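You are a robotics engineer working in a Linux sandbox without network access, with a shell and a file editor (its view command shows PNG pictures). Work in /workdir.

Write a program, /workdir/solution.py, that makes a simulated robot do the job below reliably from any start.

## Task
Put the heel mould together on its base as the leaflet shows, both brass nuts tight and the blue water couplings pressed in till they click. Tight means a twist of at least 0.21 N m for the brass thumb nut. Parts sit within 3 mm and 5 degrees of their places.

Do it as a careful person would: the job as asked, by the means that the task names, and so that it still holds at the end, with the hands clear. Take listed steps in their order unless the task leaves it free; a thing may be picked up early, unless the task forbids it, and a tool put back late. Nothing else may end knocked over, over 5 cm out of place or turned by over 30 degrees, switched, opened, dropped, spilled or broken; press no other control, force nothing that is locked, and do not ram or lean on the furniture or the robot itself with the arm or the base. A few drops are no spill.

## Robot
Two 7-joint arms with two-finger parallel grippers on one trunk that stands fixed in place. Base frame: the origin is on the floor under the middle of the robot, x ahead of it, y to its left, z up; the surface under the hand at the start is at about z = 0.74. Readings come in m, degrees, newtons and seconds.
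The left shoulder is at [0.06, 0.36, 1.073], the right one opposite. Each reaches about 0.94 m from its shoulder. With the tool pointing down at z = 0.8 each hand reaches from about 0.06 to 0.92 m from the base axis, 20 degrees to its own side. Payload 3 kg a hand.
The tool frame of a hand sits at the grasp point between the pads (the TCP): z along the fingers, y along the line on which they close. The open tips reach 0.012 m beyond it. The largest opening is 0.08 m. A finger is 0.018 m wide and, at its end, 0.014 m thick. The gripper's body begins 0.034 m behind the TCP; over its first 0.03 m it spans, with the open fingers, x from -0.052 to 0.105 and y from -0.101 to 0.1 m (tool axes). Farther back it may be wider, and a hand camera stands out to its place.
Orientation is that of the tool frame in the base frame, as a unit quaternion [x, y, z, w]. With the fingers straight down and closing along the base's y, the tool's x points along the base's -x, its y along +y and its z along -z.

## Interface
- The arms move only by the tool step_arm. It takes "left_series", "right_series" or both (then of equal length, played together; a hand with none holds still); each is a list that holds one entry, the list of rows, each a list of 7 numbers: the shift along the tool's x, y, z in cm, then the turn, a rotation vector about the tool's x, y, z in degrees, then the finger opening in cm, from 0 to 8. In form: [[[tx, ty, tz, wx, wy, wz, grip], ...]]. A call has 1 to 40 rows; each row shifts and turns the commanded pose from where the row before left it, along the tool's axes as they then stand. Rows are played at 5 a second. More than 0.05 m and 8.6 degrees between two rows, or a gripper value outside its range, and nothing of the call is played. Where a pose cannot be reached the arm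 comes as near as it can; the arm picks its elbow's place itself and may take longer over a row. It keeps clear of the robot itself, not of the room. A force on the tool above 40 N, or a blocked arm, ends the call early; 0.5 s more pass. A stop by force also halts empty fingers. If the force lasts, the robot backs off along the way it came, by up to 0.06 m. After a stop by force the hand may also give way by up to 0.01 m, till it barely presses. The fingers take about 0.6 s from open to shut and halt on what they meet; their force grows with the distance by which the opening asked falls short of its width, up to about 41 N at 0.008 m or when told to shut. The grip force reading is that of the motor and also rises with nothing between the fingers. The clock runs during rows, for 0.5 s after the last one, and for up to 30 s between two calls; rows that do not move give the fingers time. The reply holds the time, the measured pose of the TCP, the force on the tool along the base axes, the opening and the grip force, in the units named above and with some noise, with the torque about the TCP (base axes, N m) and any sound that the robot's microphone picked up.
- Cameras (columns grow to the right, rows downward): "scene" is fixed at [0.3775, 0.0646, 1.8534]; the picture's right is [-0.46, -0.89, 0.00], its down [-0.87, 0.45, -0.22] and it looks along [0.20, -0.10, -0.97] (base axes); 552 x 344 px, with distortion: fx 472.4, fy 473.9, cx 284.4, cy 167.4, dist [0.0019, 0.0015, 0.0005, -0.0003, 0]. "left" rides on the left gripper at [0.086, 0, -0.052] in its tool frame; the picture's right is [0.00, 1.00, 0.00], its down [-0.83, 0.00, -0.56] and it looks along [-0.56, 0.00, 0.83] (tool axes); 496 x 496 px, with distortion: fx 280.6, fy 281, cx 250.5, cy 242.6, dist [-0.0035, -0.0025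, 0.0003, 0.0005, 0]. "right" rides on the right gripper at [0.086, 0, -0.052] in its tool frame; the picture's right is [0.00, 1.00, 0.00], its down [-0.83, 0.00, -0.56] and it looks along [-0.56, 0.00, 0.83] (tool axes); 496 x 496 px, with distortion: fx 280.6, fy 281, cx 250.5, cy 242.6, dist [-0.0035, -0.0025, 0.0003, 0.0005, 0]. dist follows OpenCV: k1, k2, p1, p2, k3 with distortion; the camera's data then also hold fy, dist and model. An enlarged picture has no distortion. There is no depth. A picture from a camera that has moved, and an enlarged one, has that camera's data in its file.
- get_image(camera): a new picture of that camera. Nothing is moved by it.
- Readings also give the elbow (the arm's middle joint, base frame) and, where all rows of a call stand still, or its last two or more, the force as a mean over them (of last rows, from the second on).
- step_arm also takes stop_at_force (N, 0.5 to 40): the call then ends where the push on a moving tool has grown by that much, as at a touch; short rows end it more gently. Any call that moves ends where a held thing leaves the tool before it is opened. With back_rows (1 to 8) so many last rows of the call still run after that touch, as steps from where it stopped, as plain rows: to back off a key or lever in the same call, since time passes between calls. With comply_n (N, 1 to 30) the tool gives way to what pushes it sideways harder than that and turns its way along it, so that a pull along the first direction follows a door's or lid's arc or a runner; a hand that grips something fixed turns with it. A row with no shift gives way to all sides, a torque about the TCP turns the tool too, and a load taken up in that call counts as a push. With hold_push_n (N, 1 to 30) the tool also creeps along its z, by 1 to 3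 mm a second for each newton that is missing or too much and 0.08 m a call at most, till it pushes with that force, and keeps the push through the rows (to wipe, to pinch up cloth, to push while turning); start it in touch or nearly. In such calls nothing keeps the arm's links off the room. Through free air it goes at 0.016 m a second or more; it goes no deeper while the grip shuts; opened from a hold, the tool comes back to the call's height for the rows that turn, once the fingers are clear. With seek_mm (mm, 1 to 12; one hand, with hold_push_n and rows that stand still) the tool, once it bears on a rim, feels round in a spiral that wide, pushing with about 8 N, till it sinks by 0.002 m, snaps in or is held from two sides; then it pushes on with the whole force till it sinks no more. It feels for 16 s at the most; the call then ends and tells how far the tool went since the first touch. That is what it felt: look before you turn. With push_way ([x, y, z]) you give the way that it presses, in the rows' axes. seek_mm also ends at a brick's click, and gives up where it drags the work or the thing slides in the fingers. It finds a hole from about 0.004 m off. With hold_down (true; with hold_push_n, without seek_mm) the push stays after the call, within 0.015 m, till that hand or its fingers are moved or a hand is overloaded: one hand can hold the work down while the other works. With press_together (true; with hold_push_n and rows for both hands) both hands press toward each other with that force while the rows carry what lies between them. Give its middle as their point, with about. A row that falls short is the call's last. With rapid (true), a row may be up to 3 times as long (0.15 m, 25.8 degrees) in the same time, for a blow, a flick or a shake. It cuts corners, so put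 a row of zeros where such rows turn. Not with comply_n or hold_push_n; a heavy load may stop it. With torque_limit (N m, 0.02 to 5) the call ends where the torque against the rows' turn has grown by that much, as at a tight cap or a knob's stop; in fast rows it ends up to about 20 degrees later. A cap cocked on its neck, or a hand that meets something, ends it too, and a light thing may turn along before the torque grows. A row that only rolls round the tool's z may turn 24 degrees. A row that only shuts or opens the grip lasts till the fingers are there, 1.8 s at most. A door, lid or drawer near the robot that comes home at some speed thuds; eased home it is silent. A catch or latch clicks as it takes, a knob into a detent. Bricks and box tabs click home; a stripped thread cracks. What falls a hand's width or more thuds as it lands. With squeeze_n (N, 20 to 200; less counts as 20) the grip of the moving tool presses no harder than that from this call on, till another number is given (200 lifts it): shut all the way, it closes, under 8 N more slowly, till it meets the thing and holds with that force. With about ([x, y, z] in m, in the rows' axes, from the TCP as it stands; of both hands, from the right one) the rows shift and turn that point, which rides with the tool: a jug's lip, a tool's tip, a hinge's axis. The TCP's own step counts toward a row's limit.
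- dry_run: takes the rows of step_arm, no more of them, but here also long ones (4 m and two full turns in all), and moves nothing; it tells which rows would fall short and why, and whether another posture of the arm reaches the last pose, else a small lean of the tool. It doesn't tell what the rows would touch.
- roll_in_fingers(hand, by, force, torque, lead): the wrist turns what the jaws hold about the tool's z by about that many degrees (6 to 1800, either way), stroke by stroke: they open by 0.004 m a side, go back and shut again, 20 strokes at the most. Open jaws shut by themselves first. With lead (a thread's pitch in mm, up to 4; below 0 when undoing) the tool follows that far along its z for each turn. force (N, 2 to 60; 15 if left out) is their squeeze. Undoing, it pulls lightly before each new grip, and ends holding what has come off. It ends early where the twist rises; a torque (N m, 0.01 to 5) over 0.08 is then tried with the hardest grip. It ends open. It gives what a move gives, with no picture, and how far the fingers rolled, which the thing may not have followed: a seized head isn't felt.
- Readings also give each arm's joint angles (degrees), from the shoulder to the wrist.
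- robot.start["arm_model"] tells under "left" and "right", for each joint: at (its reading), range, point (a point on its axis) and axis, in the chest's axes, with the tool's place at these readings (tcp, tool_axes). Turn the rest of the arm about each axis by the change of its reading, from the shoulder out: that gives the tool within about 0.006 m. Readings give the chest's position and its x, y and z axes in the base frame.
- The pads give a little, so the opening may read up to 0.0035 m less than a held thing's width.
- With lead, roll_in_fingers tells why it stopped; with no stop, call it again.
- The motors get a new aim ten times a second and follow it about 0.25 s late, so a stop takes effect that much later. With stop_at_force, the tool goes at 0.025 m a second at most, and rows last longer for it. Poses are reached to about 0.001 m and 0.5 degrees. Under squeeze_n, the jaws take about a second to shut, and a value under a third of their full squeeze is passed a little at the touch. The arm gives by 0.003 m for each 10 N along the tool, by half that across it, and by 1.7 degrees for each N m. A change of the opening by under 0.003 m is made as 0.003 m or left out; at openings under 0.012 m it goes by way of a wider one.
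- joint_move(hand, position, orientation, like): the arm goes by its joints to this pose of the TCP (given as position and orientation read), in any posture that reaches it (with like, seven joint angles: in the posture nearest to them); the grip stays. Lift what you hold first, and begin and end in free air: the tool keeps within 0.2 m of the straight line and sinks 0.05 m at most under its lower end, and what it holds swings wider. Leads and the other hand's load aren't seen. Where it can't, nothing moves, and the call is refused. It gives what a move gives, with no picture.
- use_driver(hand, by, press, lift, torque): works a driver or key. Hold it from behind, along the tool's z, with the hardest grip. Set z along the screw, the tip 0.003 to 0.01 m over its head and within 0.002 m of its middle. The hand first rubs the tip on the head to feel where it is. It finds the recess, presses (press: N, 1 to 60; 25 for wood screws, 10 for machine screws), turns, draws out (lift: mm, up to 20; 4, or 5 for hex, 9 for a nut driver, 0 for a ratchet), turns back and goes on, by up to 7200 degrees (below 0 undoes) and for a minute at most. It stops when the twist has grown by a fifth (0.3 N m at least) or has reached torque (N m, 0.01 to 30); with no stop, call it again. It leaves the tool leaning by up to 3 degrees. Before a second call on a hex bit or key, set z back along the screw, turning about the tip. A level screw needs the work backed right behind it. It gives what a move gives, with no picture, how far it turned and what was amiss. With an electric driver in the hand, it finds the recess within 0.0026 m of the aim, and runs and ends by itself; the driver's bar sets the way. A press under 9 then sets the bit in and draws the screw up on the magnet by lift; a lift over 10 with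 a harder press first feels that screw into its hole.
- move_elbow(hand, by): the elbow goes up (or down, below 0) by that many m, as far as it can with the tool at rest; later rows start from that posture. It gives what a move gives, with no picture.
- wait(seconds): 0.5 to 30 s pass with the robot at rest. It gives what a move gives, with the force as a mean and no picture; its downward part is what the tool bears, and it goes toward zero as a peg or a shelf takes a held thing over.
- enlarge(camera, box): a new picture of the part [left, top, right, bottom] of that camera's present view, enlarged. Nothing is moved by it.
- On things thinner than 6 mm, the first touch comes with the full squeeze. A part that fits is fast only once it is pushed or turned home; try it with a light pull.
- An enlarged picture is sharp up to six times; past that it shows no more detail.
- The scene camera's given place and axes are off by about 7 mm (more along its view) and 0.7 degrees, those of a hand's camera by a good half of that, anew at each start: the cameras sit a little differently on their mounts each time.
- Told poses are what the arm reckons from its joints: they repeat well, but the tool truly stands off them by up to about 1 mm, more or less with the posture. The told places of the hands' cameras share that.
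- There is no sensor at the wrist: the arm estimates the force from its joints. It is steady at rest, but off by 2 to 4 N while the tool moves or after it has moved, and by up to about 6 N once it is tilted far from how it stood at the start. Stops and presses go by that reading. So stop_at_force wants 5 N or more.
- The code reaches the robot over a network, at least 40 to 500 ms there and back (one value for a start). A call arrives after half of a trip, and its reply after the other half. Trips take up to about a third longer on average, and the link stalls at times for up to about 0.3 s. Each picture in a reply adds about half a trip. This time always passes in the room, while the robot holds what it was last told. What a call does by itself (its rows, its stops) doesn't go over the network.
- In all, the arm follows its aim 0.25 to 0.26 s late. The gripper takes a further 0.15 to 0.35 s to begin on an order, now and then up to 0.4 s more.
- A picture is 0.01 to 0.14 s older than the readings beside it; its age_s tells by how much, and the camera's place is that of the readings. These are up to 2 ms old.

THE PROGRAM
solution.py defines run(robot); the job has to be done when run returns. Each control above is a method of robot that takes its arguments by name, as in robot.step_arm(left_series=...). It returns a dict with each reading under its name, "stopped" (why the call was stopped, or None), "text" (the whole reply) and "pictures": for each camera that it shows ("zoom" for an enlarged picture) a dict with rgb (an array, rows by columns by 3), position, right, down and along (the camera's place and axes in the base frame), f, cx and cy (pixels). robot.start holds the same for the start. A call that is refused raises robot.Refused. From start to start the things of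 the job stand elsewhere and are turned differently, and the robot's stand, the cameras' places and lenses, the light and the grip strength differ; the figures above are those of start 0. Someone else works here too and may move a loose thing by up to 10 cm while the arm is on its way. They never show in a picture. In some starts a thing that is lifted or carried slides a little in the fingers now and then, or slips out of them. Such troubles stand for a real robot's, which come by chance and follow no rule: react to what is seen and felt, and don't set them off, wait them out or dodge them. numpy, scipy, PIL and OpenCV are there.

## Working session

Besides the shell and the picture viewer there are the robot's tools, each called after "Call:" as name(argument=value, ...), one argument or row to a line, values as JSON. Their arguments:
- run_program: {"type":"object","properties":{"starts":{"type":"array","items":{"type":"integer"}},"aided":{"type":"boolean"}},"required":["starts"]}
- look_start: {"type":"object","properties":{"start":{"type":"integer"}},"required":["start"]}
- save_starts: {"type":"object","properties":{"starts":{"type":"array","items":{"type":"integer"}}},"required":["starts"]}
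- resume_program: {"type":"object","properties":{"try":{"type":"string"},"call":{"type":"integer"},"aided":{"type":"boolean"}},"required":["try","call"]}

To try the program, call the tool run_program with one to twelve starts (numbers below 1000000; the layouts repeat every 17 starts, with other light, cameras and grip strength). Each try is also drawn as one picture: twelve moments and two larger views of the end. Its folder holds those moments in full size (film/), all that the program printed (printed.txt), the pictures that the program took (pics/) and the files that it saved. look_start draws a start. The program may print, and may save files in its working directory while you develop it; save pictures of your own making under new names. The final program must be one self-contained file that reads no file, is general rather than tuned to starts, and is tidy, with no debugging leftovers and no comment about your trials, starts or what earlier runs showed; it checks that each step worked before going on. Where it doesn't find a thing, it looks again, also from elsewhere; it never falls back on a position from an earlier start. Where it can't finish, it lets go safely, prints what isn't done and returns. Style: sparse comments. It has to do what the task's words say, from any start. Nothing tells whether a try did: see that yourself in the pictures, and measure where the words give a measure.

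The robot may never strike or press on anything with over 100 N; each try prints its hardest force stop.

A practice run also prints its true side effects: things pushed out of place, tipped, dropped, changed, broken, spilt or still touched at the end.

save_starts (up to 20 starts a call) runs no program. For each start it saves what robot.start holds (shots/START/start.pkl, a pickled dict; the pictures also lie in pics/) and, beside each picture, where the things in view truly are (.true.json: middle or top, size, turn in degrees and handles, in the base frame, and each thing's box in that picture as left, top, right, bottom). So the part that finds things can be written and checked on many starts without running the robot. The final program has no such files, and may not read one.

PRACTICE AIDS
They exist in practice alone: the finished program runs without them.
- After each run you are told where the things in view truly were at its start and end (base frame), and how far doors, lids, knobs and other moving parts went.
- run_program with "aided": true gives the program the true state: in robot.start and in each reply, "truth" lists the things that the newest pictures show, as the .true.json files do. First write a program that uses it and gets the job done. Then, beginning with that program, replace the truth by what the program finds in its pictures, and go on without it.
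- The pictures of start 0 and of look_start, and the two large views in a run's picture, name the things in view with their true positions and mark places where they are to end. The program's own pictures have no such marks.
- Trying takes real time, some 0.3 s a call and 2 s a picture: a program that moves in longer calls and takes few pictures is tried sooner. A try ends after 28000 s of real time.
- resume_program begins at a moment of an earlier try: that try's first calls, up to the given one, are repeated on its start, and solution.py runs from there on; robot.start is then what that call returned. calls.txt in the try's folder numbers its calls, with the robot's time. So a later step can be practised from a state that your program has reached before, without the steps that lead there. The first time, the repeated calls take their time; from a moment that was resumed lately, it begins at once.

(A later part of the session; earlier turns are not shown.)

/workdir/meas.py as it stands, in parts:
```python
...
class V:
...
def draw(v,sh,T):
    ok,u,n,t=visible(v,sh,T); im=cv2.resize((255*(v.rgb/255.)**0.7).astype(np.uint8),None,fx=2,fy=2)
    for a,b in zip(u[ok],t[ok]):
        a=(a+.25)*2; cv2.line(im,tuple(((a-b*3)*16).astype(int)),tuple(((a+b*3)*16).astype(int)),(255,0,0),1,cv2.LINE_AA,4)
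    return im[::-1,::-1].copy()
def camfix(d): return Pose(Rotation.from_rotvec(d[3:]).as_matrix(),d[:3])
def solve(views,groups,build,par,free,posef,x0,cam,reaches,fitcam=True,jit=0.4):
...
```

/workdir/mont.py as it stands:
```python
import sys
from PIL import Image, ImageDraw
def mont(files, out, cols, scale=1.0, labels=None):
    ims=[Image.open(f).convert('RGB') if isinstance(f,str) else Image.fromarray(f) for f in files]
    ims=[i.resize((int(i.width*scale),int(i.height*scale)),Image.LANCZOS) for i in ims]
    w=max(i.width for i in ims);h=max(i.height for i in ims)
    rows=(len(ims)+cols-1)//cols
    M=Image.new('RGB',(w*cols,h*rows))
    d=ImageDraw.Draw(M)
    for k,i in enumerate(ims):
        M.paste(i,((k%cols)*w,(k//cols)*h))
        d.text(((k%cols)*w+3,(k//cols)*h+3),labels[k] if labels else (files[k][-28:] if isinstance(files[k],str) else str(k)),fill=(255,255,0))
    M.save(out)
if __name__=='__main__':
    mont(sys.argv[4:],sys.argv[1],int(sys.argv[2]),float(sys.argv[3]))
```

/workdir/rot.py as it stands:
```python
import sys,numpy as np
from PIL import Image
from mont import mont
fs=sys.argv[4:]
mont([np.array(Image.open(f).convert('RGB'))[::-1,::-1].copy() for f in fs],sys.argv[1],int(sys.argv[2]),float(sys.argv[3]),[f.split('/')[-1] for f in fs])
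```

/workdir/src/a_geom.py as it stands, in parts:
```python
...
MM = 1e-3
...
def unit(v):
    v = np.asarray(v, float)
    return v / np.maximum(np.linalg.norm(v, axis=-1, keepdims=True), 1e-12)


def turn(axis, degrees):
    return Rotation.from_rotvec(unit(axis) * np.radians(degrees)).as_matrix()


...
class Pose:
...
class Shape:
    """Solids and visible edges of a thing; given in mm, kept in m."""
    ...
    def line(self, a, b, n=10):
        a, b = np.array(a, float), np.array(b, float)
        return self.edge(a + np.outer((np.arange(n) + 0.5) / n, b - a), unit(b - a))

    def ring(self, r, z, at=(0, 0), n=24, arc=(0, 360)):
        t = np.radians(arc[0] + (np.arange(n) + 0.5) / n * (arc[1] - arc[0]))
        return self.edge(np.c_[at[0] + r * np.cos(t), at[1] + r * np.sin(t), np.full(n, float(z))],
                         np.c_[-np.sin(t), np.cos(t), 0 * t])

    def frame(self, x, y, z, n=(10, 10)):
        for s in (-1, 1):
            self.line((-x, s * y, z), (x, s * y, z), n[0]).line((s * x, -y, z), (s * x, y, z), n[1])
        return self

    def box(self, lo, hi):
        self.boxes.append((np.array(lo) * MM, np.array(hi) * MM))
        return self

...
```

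View /workdir/v/a.png

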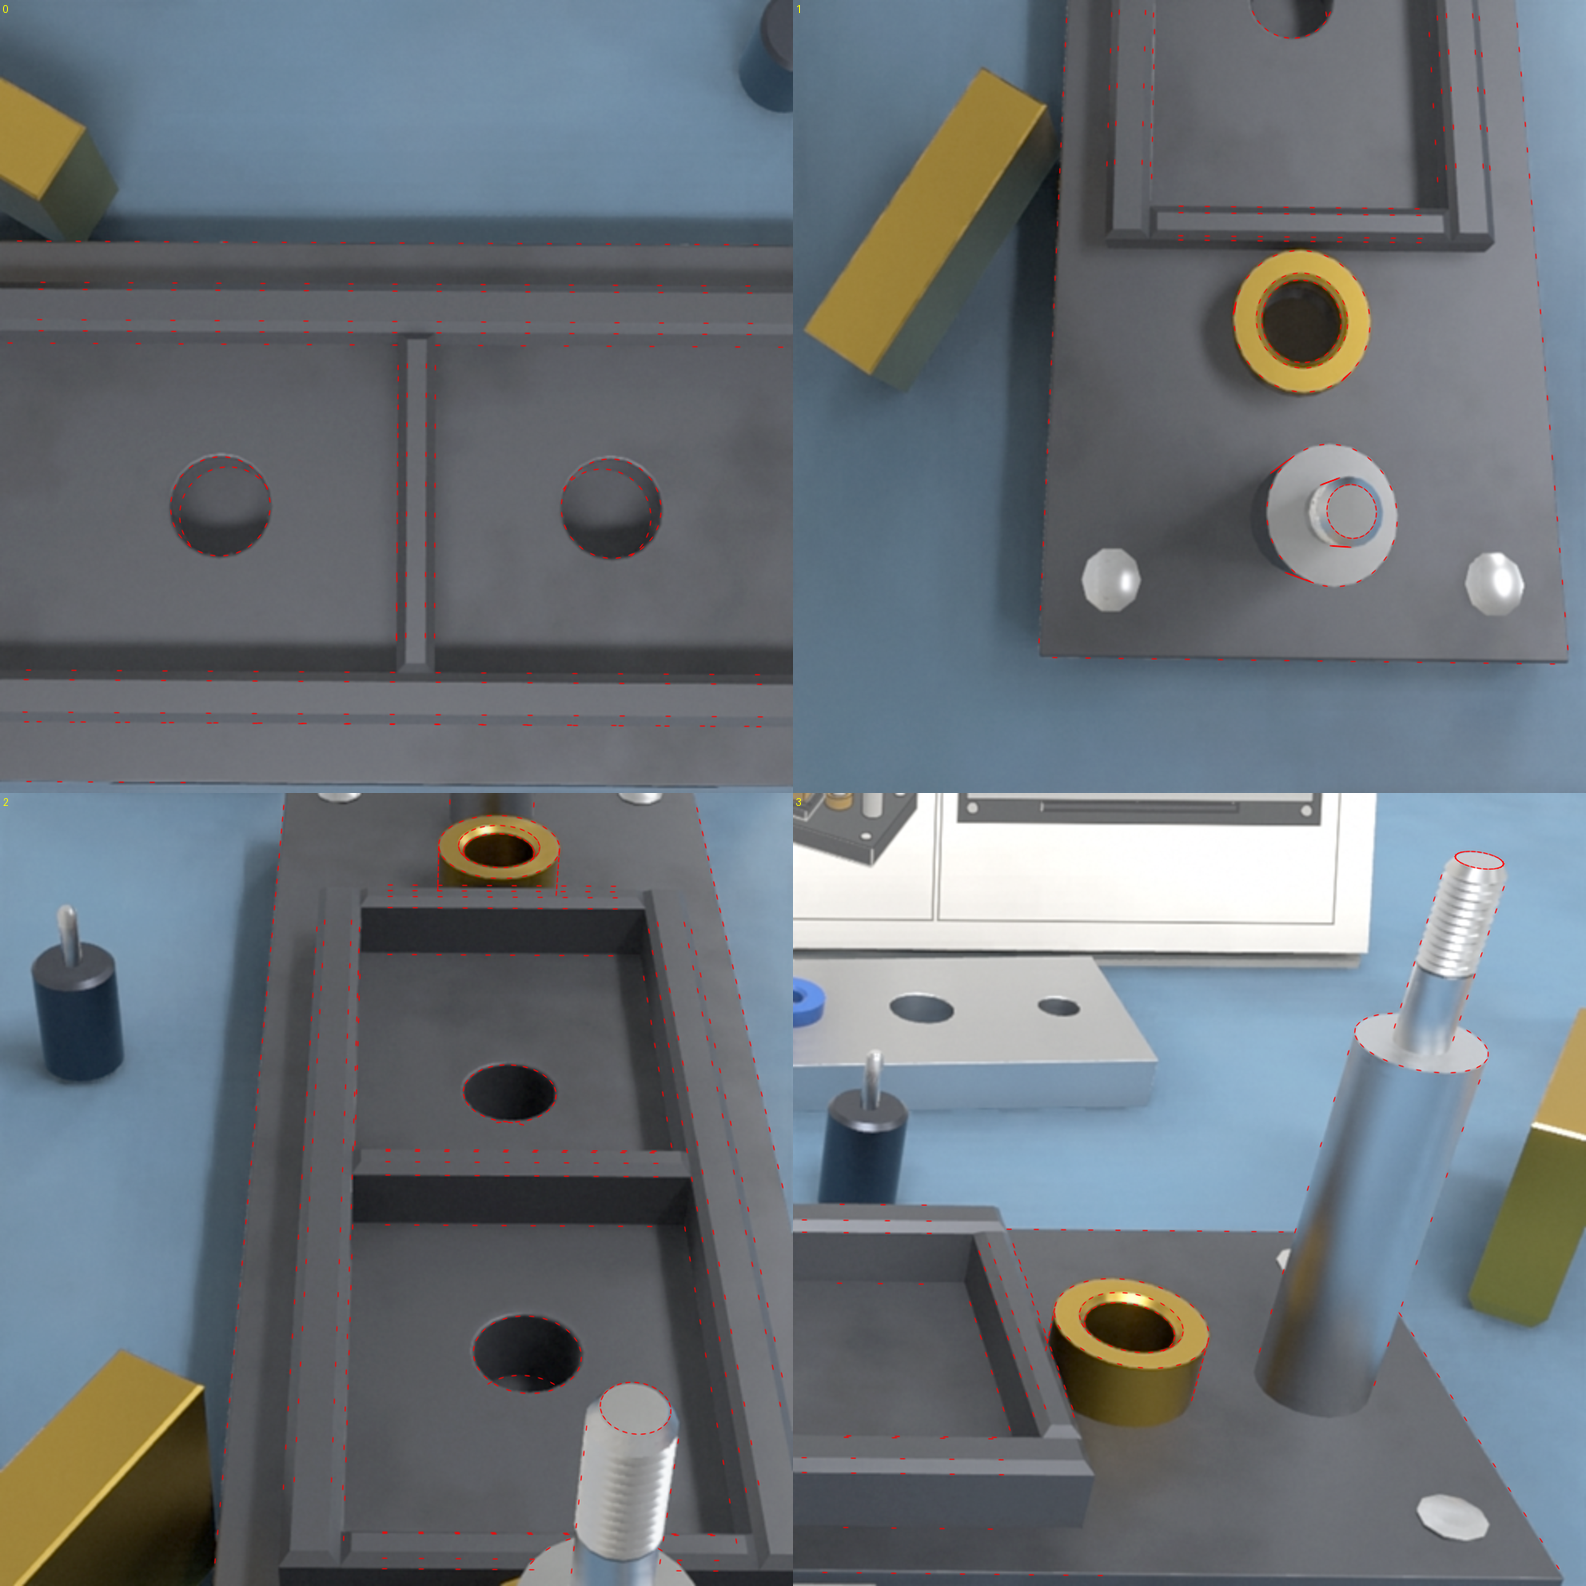

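View /workdir/v/c.png

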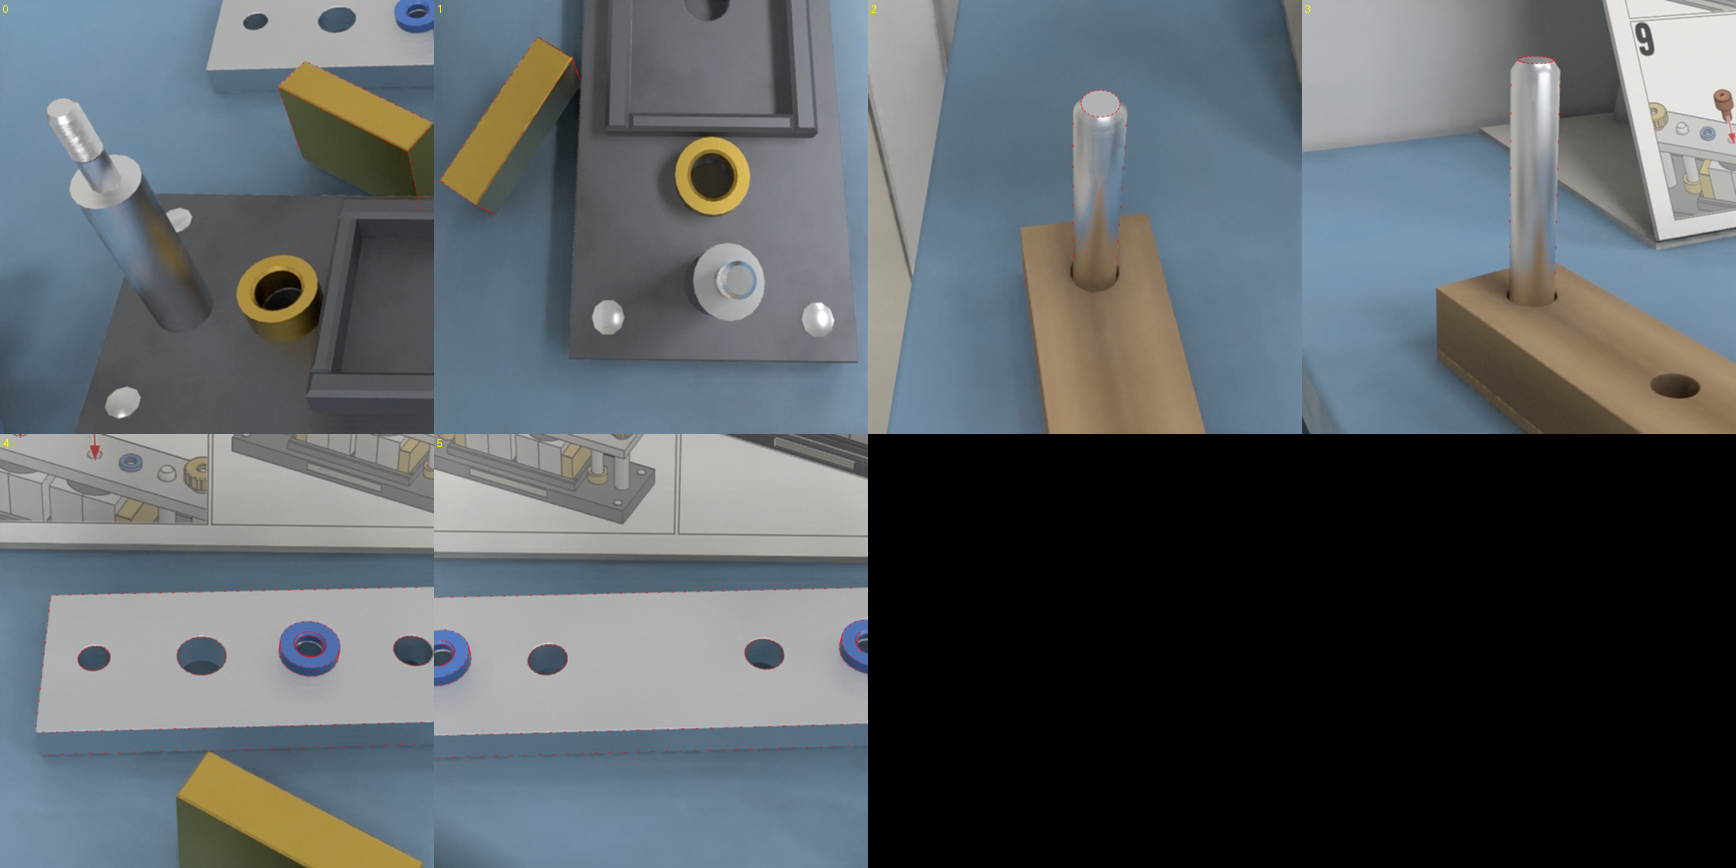

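```bash
cd /workdir
cat > m5.py <<'E'
from meas import *
np.set_printoptions(suppress=True,precision=1)
_,cam,x=pickle.load(open('m2.pkl','rb'))
def ray(v,u): return v.cam.p, unit(v.cam.R@np.r_[(np.array(u)-v.c)/v.f,1])
def tri(obs):
    A=0;b=0
    for v,u in obs:
        o,d=ray(v,u); M=np.eye(3)-np.outer(d,d); A=A+M; b=b+M@o
    return np.linalg.solve(A,b)*1e3
def plane(v,u,z):
    o,d=ray(v,u); return (o+d*(z-o[2])/d[2])*1e3
def L(f):
    v=V(f); v.cam=v.told@camfix(cam); return v
a,b,c=[L(f'runs/008_start0/{n}.pkl') for n in('leaftop','leaftop2','leafside')]
def un(x,y,col): return (495-(x-446*col)/0.9, 495-(y-892)/0.9)
print('bl',tri([(a,un(960,1191,2)),(b,un(1400,1198,3))]),plane(a,un(960,1191,2),.745),plane(b,un(1400,1198,3),.745),plane(c,un(718,1253,1),.745))
print('br',plane(a,un(1253,1194,2),.745),plane(b,un(1718,1201,3),.745))
print('back foot',plane(c,un(524,1212,1),.742))
print('tl ray',[ (z,plane(a,un(939,951,2),z)) for z in (0.96,0.98,1.0,1.02)])
print('side', [(y,(lambda o,d:(o+d*(y-o[1])/d[1])*1e3)(*ray(c,un(565,925,1)))) for y in (0.2,0.21,0.22)])
# rack
st,out=pickle.load(open('runs/005_start0/survey.pkl','rb'))
p=L('runs/009_start0/pillar_2.pkl'); q=L('runs/009_start0/pillar_0.pkl')
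class D(dict): __getattr__=dict.__getitem__
def rack(p):
    p=D(p); s=Shape().box((-p.a,-p.b,0),(p.a,p.b,p.h)).frame(p.a,p.b,p.h,(30,10))
    for k in (-1,1):
        for j in (-1,1): s.line((j*p.a,k*p.b,4),(j*p.a,k*p.b,p.h),5)
    return s.ring(p.r1,p.h,(p.x1,0)).ring(p.r2,p.h,(p.x2,0)).ring(p.r3,p.h,(p.x3,0))
vs=[L(f'runs/009_start0/{n}.pkl') for n in ('pillar_0','pillar_1','pillar_2','pin_2')]
for i in (2,5):
    pickle.dump(out[i],open('tmp.pkl','wb')); vs.append(L('tmp.pkl'))
par=dict(a=77,b=23,h=25,r1=8,x1=57,r2=6,x2=0,r3=4.5,x3=-55)
up=lambda x:Pose(turn(Z,x[2]),np.r_[x[:2],740]*MM)
sh,T,p,c,J,x=solve(vs,list(range(6)),rack,par,[],up,np.array([705,294,10.]),cam,[6,4,3],False,0.5)
sh,T,p,c,J,x=solve(vs,list(range(6)),rack,par,list(par),up,x,cam,[4,3,2,1,.7],False,0.5)
print(x,{k:round(float(v),2) for k,v in p.items()})
ims=[draw(v,sh,T) for v in (vs[2],vs[3],vs[5])]
mont(ims,'v/a.png',3,0.55)
E
python3 m5.py; python3 rot.py v/c.png 2 1.6 runs/008_start0/{fing1,fing2}.png
```

```text
bl [822.9 212.5 750.6] [826.4 213.7 745. ] [827.4 216.2 745. ] [831.9 214.2 745. ]
br [ 828.9 -206.4  745. ] [ 829.2 -206.1  745. ]
back foot [1021.1  211.2  742. ]
tl ray [(0.96, array([1068.9,  237.9,  960. ])), (0.98, array([1027.2,  226.6,  980. ])), (1.0, array([ 985.5,  215.4, 1000. ])), (1.02, array([ 943.8,  204.1, 1020. ]))]
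side [(0.2, array([968.8, 200. , 988.7])), (0.21, array([960.7, 210. , 986.8])), (0.22, array([952.5, 220. , 984.9]))]
[703.7 294.2   9.8] {'a': 80.45, 'b': 21.97, 'h': 26.1, 'r1': 8.0, 'x1': 58.6, 'r2': 3.13, 'x2': -3.18, 'r3': 2.23, 'x3': -55.19}
```

View /workdir/v/a.png

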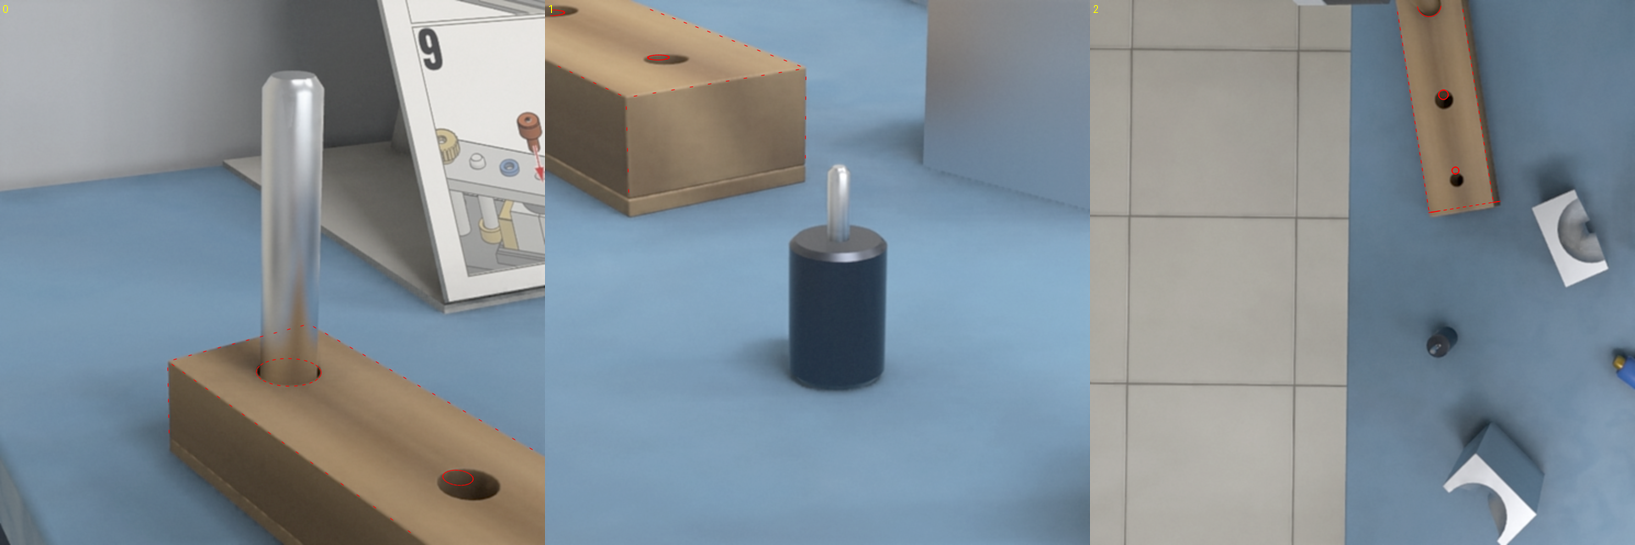

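```bash
cd /workdir && ls && cat src/a_geom.py && cat lib0.py
```

```text
e1.py
lib0.py
m1.py
m2.pkl
m2.py
m3.py
m4.py
m5.py
meas.py
mk.sh
mont.py
ortho.py
pics
rot.py
runs
shots
solution.py
src
start0
tmp.pkl
v
"""Assembles the two-cavity heel mould. Parts are found by fitting edge models to the hand cameras' pictures."""
import itertools

import cv2
import numpy as np
from scipy.optimize import least_squares
from scipy.spatial.transform import Rotation

MM = 1e-3
X, Y, Z = np.eye(3)


def unit(v):
    v = np.asarray(v, float)
    return v / np.maximum(np.linalg.norm(v, axis=-1, keepdims=True), 1e-12)


def turn(axis, degrees):
    return Rotation.from_rotvec(unit(axis) * np.radians(degrees)).as_matrix()


def rotvec(R):
    return Rotation.from_matrix(R).as_rotvec()


def angle(a, b):
    return float(np.degrees(np.arccos(np.clip(unit(a) @ unit(b), -1, 1))))


def heading(v):
    return float(np.degrees(np.arctan2(v[1], v[0])))


def level(degrees):
    return np.array([np.cos(np.radians(degrees)), np.sin(np.radians(degrees)), 0.0])


def wrap(degrees):
    return (degrees + 180) % 360 - 180


def swing(a, b):
    """The shortest rotation that takes direction a to b."""
    axis = np.cross(a, b)
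    if np.linalg.norm(axis) < 1e-9:
        axis = np.cross(a, X if abs(unit(a)[0]) < 0.9 else Y)
    return turn(axis, angle(a, b))


class Pose:
    def __init__(self, R=None, p=(0, 0, 0)):
        self.R = np.eye(3) if R is None else np.asarray(R, float)
        self.p = np.array(p, float)

    def __matmul__(self, other):
        return Pose(self.R @ other.R, self.R @ other.p + self.p)

    def __call__(self, points):
        return np.asarray(points, float) @ self.R.T + self.p

    def inv(self):
        return Pose(self.R.T, -self.R.T @ self.p)

    def local(self, points):
        return (np.asarray(points, float) - self.p) @ self.R

    def shifted(self, d):
        return Pose(self.R, self.p + d)

    def turned(self, R, pivot):
        return Pose(R @ self.R, pivot + R @ (self.p - pivot))

    def twisted(self, twist, pivot):
        return self.turned(Rotation.from_rotvec(twist[3:]).as_matrix(), pivot).shifted(twist[:3])


class Shape:
    """Solids and visible edges of a thing; given in mm, kept in m."""

    def __init__(self):
        self.boxes, self.lathes, self.bores, self.tubes, self.paints = [], [], [], [], []
        self.points, self.tangents = np.zeros((0, 3)), np.zeros((0, 3))

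    def edge(self, points, tangents):
        self.points = np.vstack([self.points, points * MM])
        self.tangents = np.vstack([self.tangents, np.broadcast_to(tangents, points.shape)])
        return self

    def line(self, a, b, n=10):
        a, b = np.array(a, float), np.array(b, float)
        return self.edge(a + np.outer((np.arange(n) + 0.5) / n, b - a), unit(b - a))

    def ring(self, r, z, at=(0, 0), n=24, arc=(0, 360)):
        t = np.radians(arc[0] + (np.arange(n) + 0.5) / n * (arc[1] - arc[0]))
        return self.edge(np.c_[at[0] + r * np.cos(t), at[1] + r * np.sin(t), np.full(n, float(z))],
                         np.c_[-np.sin(t), np.cos(t), 0 * t])

    def frame(self, x, y, z, n=(10, 10)):
        for s in (-1, 1):
            self.line((-x, s * y, z), (x, s * y, z), n[0]).line((s * x, -y, z), (s * x, y, z), n[1])
        return self

    def box(self, lo, hi):
        self.boxes.append((np.array(lo) * MM, np.array(hi) * MM))
        return self

    def lathe(self, profile, at=(0, 0), rings=(), tubes=()):
        """A turned body from (radius, height) pairs; rings and tubes index its visible rims and flanks."""
        r, z = np.array(profile, float).T
        self.lathes.append((np.array(at) * MM, r * MM, z * MM))
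        for i in rings:
            self.ring(r[i], z[i], at)
        self.tubes += [(np.array(at) * MM, r[i] * MM, z[i] * MM, z[i + 1] * MM) for i in tubes]
        return self

    def bore(self, profile, at=(0, 0)):
        r, z = np.array(profile, float).T
        self.bores.append((np.array(at) * MM, r * MM, z * MM))
        return self

    def inside(self, p, skin=0.0):
        def within(at, r, z, s):
            radius = np.interp(p[..., 2], z, r)
            return (p[..., 2] > z[0] + s) & (p[..., 2] < z[-1] - s) & \
                (np.hypot(p[..., 0] - at[0], p[..., 1] - at[1]) < radius - s)
        hit = np.zeros(p.shape[:-1], bool)
        for lo, hi in self.boxes:
            hit |= ((p > lo + skin) & (p < hi - skin)).all(-1)
        for body in self.lathes:
            hit |= within(*body, skin)
        for body in self.bores:
            hit &= ~within(*body, -skin)
        return hit

    def outline(self, eye):
        """Edge points and their tangents, with the flanks of round bodies as seen from the eye."""
        points, tangents = [self.points], [self.tangents]
        for at, r, z0, z1 in self.tubes:
            d = eye[:2] - at
            spread = np.arccos(min(1.0, r / max(np.linalg.norm(d), 1e-9)))
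            for a in np.arctan2(d[1], d[0]) + np.array([-spread, spread]):
                z = z0 + (np.arange(8) + 0.5) / 8 * (z1 - z0)
                points.append(np.c_[np.full(8, at[0] + r * np.cos(a)), np.full(8, at[1] + r * np.sin(a)), z])
                tangents.append(np.tile(Z, (8, 1)))
        return np.vstack(points), np.vstack(tangents)
import numpy as np, pickle, json
from scipy.spatial.transform import Rotation as Rot, Slerp
from PIL import Image

def down(yaw=0.0, pitch=0.0):
    "fingers down, turned by yaw about the base z"
    return Rot.from_euler('z', yaw, degrees=True) * Rot.from_euler('y', pitch, degrees=True) * Rot.from_quat([0, 1, 0, 0])

class Arm:
    def __init__(s, robot, side):
        s.robot, s.side = robot, side
        s.p = np.array(robot.start[side + '_position']); s.R = Rot.from_quat(robot.start[side + '_orientation'])
        s.g = robot.start[side + '_gripper_width']
        s.last = robot.start
    def rows(s, p, R, g=None, step=0.04, ang=8.0, n=None):
        p = np.array(p, float); g = s.g if g is None else g
        d = np.linalg.norm(p - s.p); a = np.degrees((s.R.inv() * R).magnitude())
        n = n or max(1, int(np.ceil(max(d / step, a / ang))))
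        sl = Slerp([0, 1], Rot.concatenate([s.R, R])); p0 = s.p.copy(); out = []
        for i in range(1, n + 1):
            q = p0 + (p - p0) * i / n; Q = sl(i / n)
            out.append([*(s.R.inv().apply(q - s.p) * 100), *np.degrees((s.R.inv() * Q).as_rotvec()), min(8.0, g * 100)])
            s.p, s.R = q, Q
        s.g = g
        return [[float(v) for v in r] for r in out]
    def play(s, rows, **k):
        for i in range(0, len(rows), 40):
            r = s.robot.step_arm(**{s.side + '_series': [rows[i:i + 40]]}, **k)
            s.last = r
            if r['stopped']: break
        return r
    def sync(s, r=None):
        r = r or s.last
        s.p = np.array(r[s.side + '_position']); s.R = Rot.from_quat(r[s.side + '_orientation'])
    def go(s, p, R=None, g=None, step=0.04, n=None, **k):
        return s.play(s.rows(p, s.R if R is None else R, g, step, n=n), **k)

CAM = np.array([0.086, 0, -0.052]); ALONG = np.array([-0.5626, 0, 0.8267])
def aim(arm, target, dist, yaw=0.0, pitch=0.0, g=None):
    R = down(yaw, pitch)
    cam = np.array(target) - dist * R.apply(ALONG)
    return arm.go(cam - R.apply(CAM), R, g)
def proj(pic, P):
    d = np.array(P) - pic['position']
    return pic['cx'] + pic['f'] * (d @ pic['right']) / (d @ pic['along']), pic['cy'] + pic.get('fy', pic['f']) * (d @ pic['down']) / (d @ pic['along'])
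def campic(r, side):
    p = np.array(r[side + '_position']); R = Rot.from_quat(r[side + '_orientation'])
    return dict(position=p + R.apply(CAM), right=R.apply([0, 1, 0]), down=R.apply([-0.8267, 0, -0.5626]), along=R.apply(ALONG), f=280.6, cx=250.5, cy=242.6)
def zoom(arm, P, size, name=None):
    c = campic(arm.last, arm.side)
    u, v = proj(c, P); h = max(41.5, size / 2 * c['f'] / ((np.array(P) - c['position']) @ c['along']))
    h = min(h, 247)
    u = np.clip(u, h, 495 - h); v = np.clip(v, h, 495 - h)
    r = arm.robot.enlarge(camera=arm.side, box=[int(u - h), int(v - h), int(u + h), int(v + h)])
    z = r['pictures']['zoom']
    if name:
        Image.fromarray(z['rgb']).save(name + '.png')
        pickle.dump(r, open(name + '.pkl', 'wb'))
    return r
```

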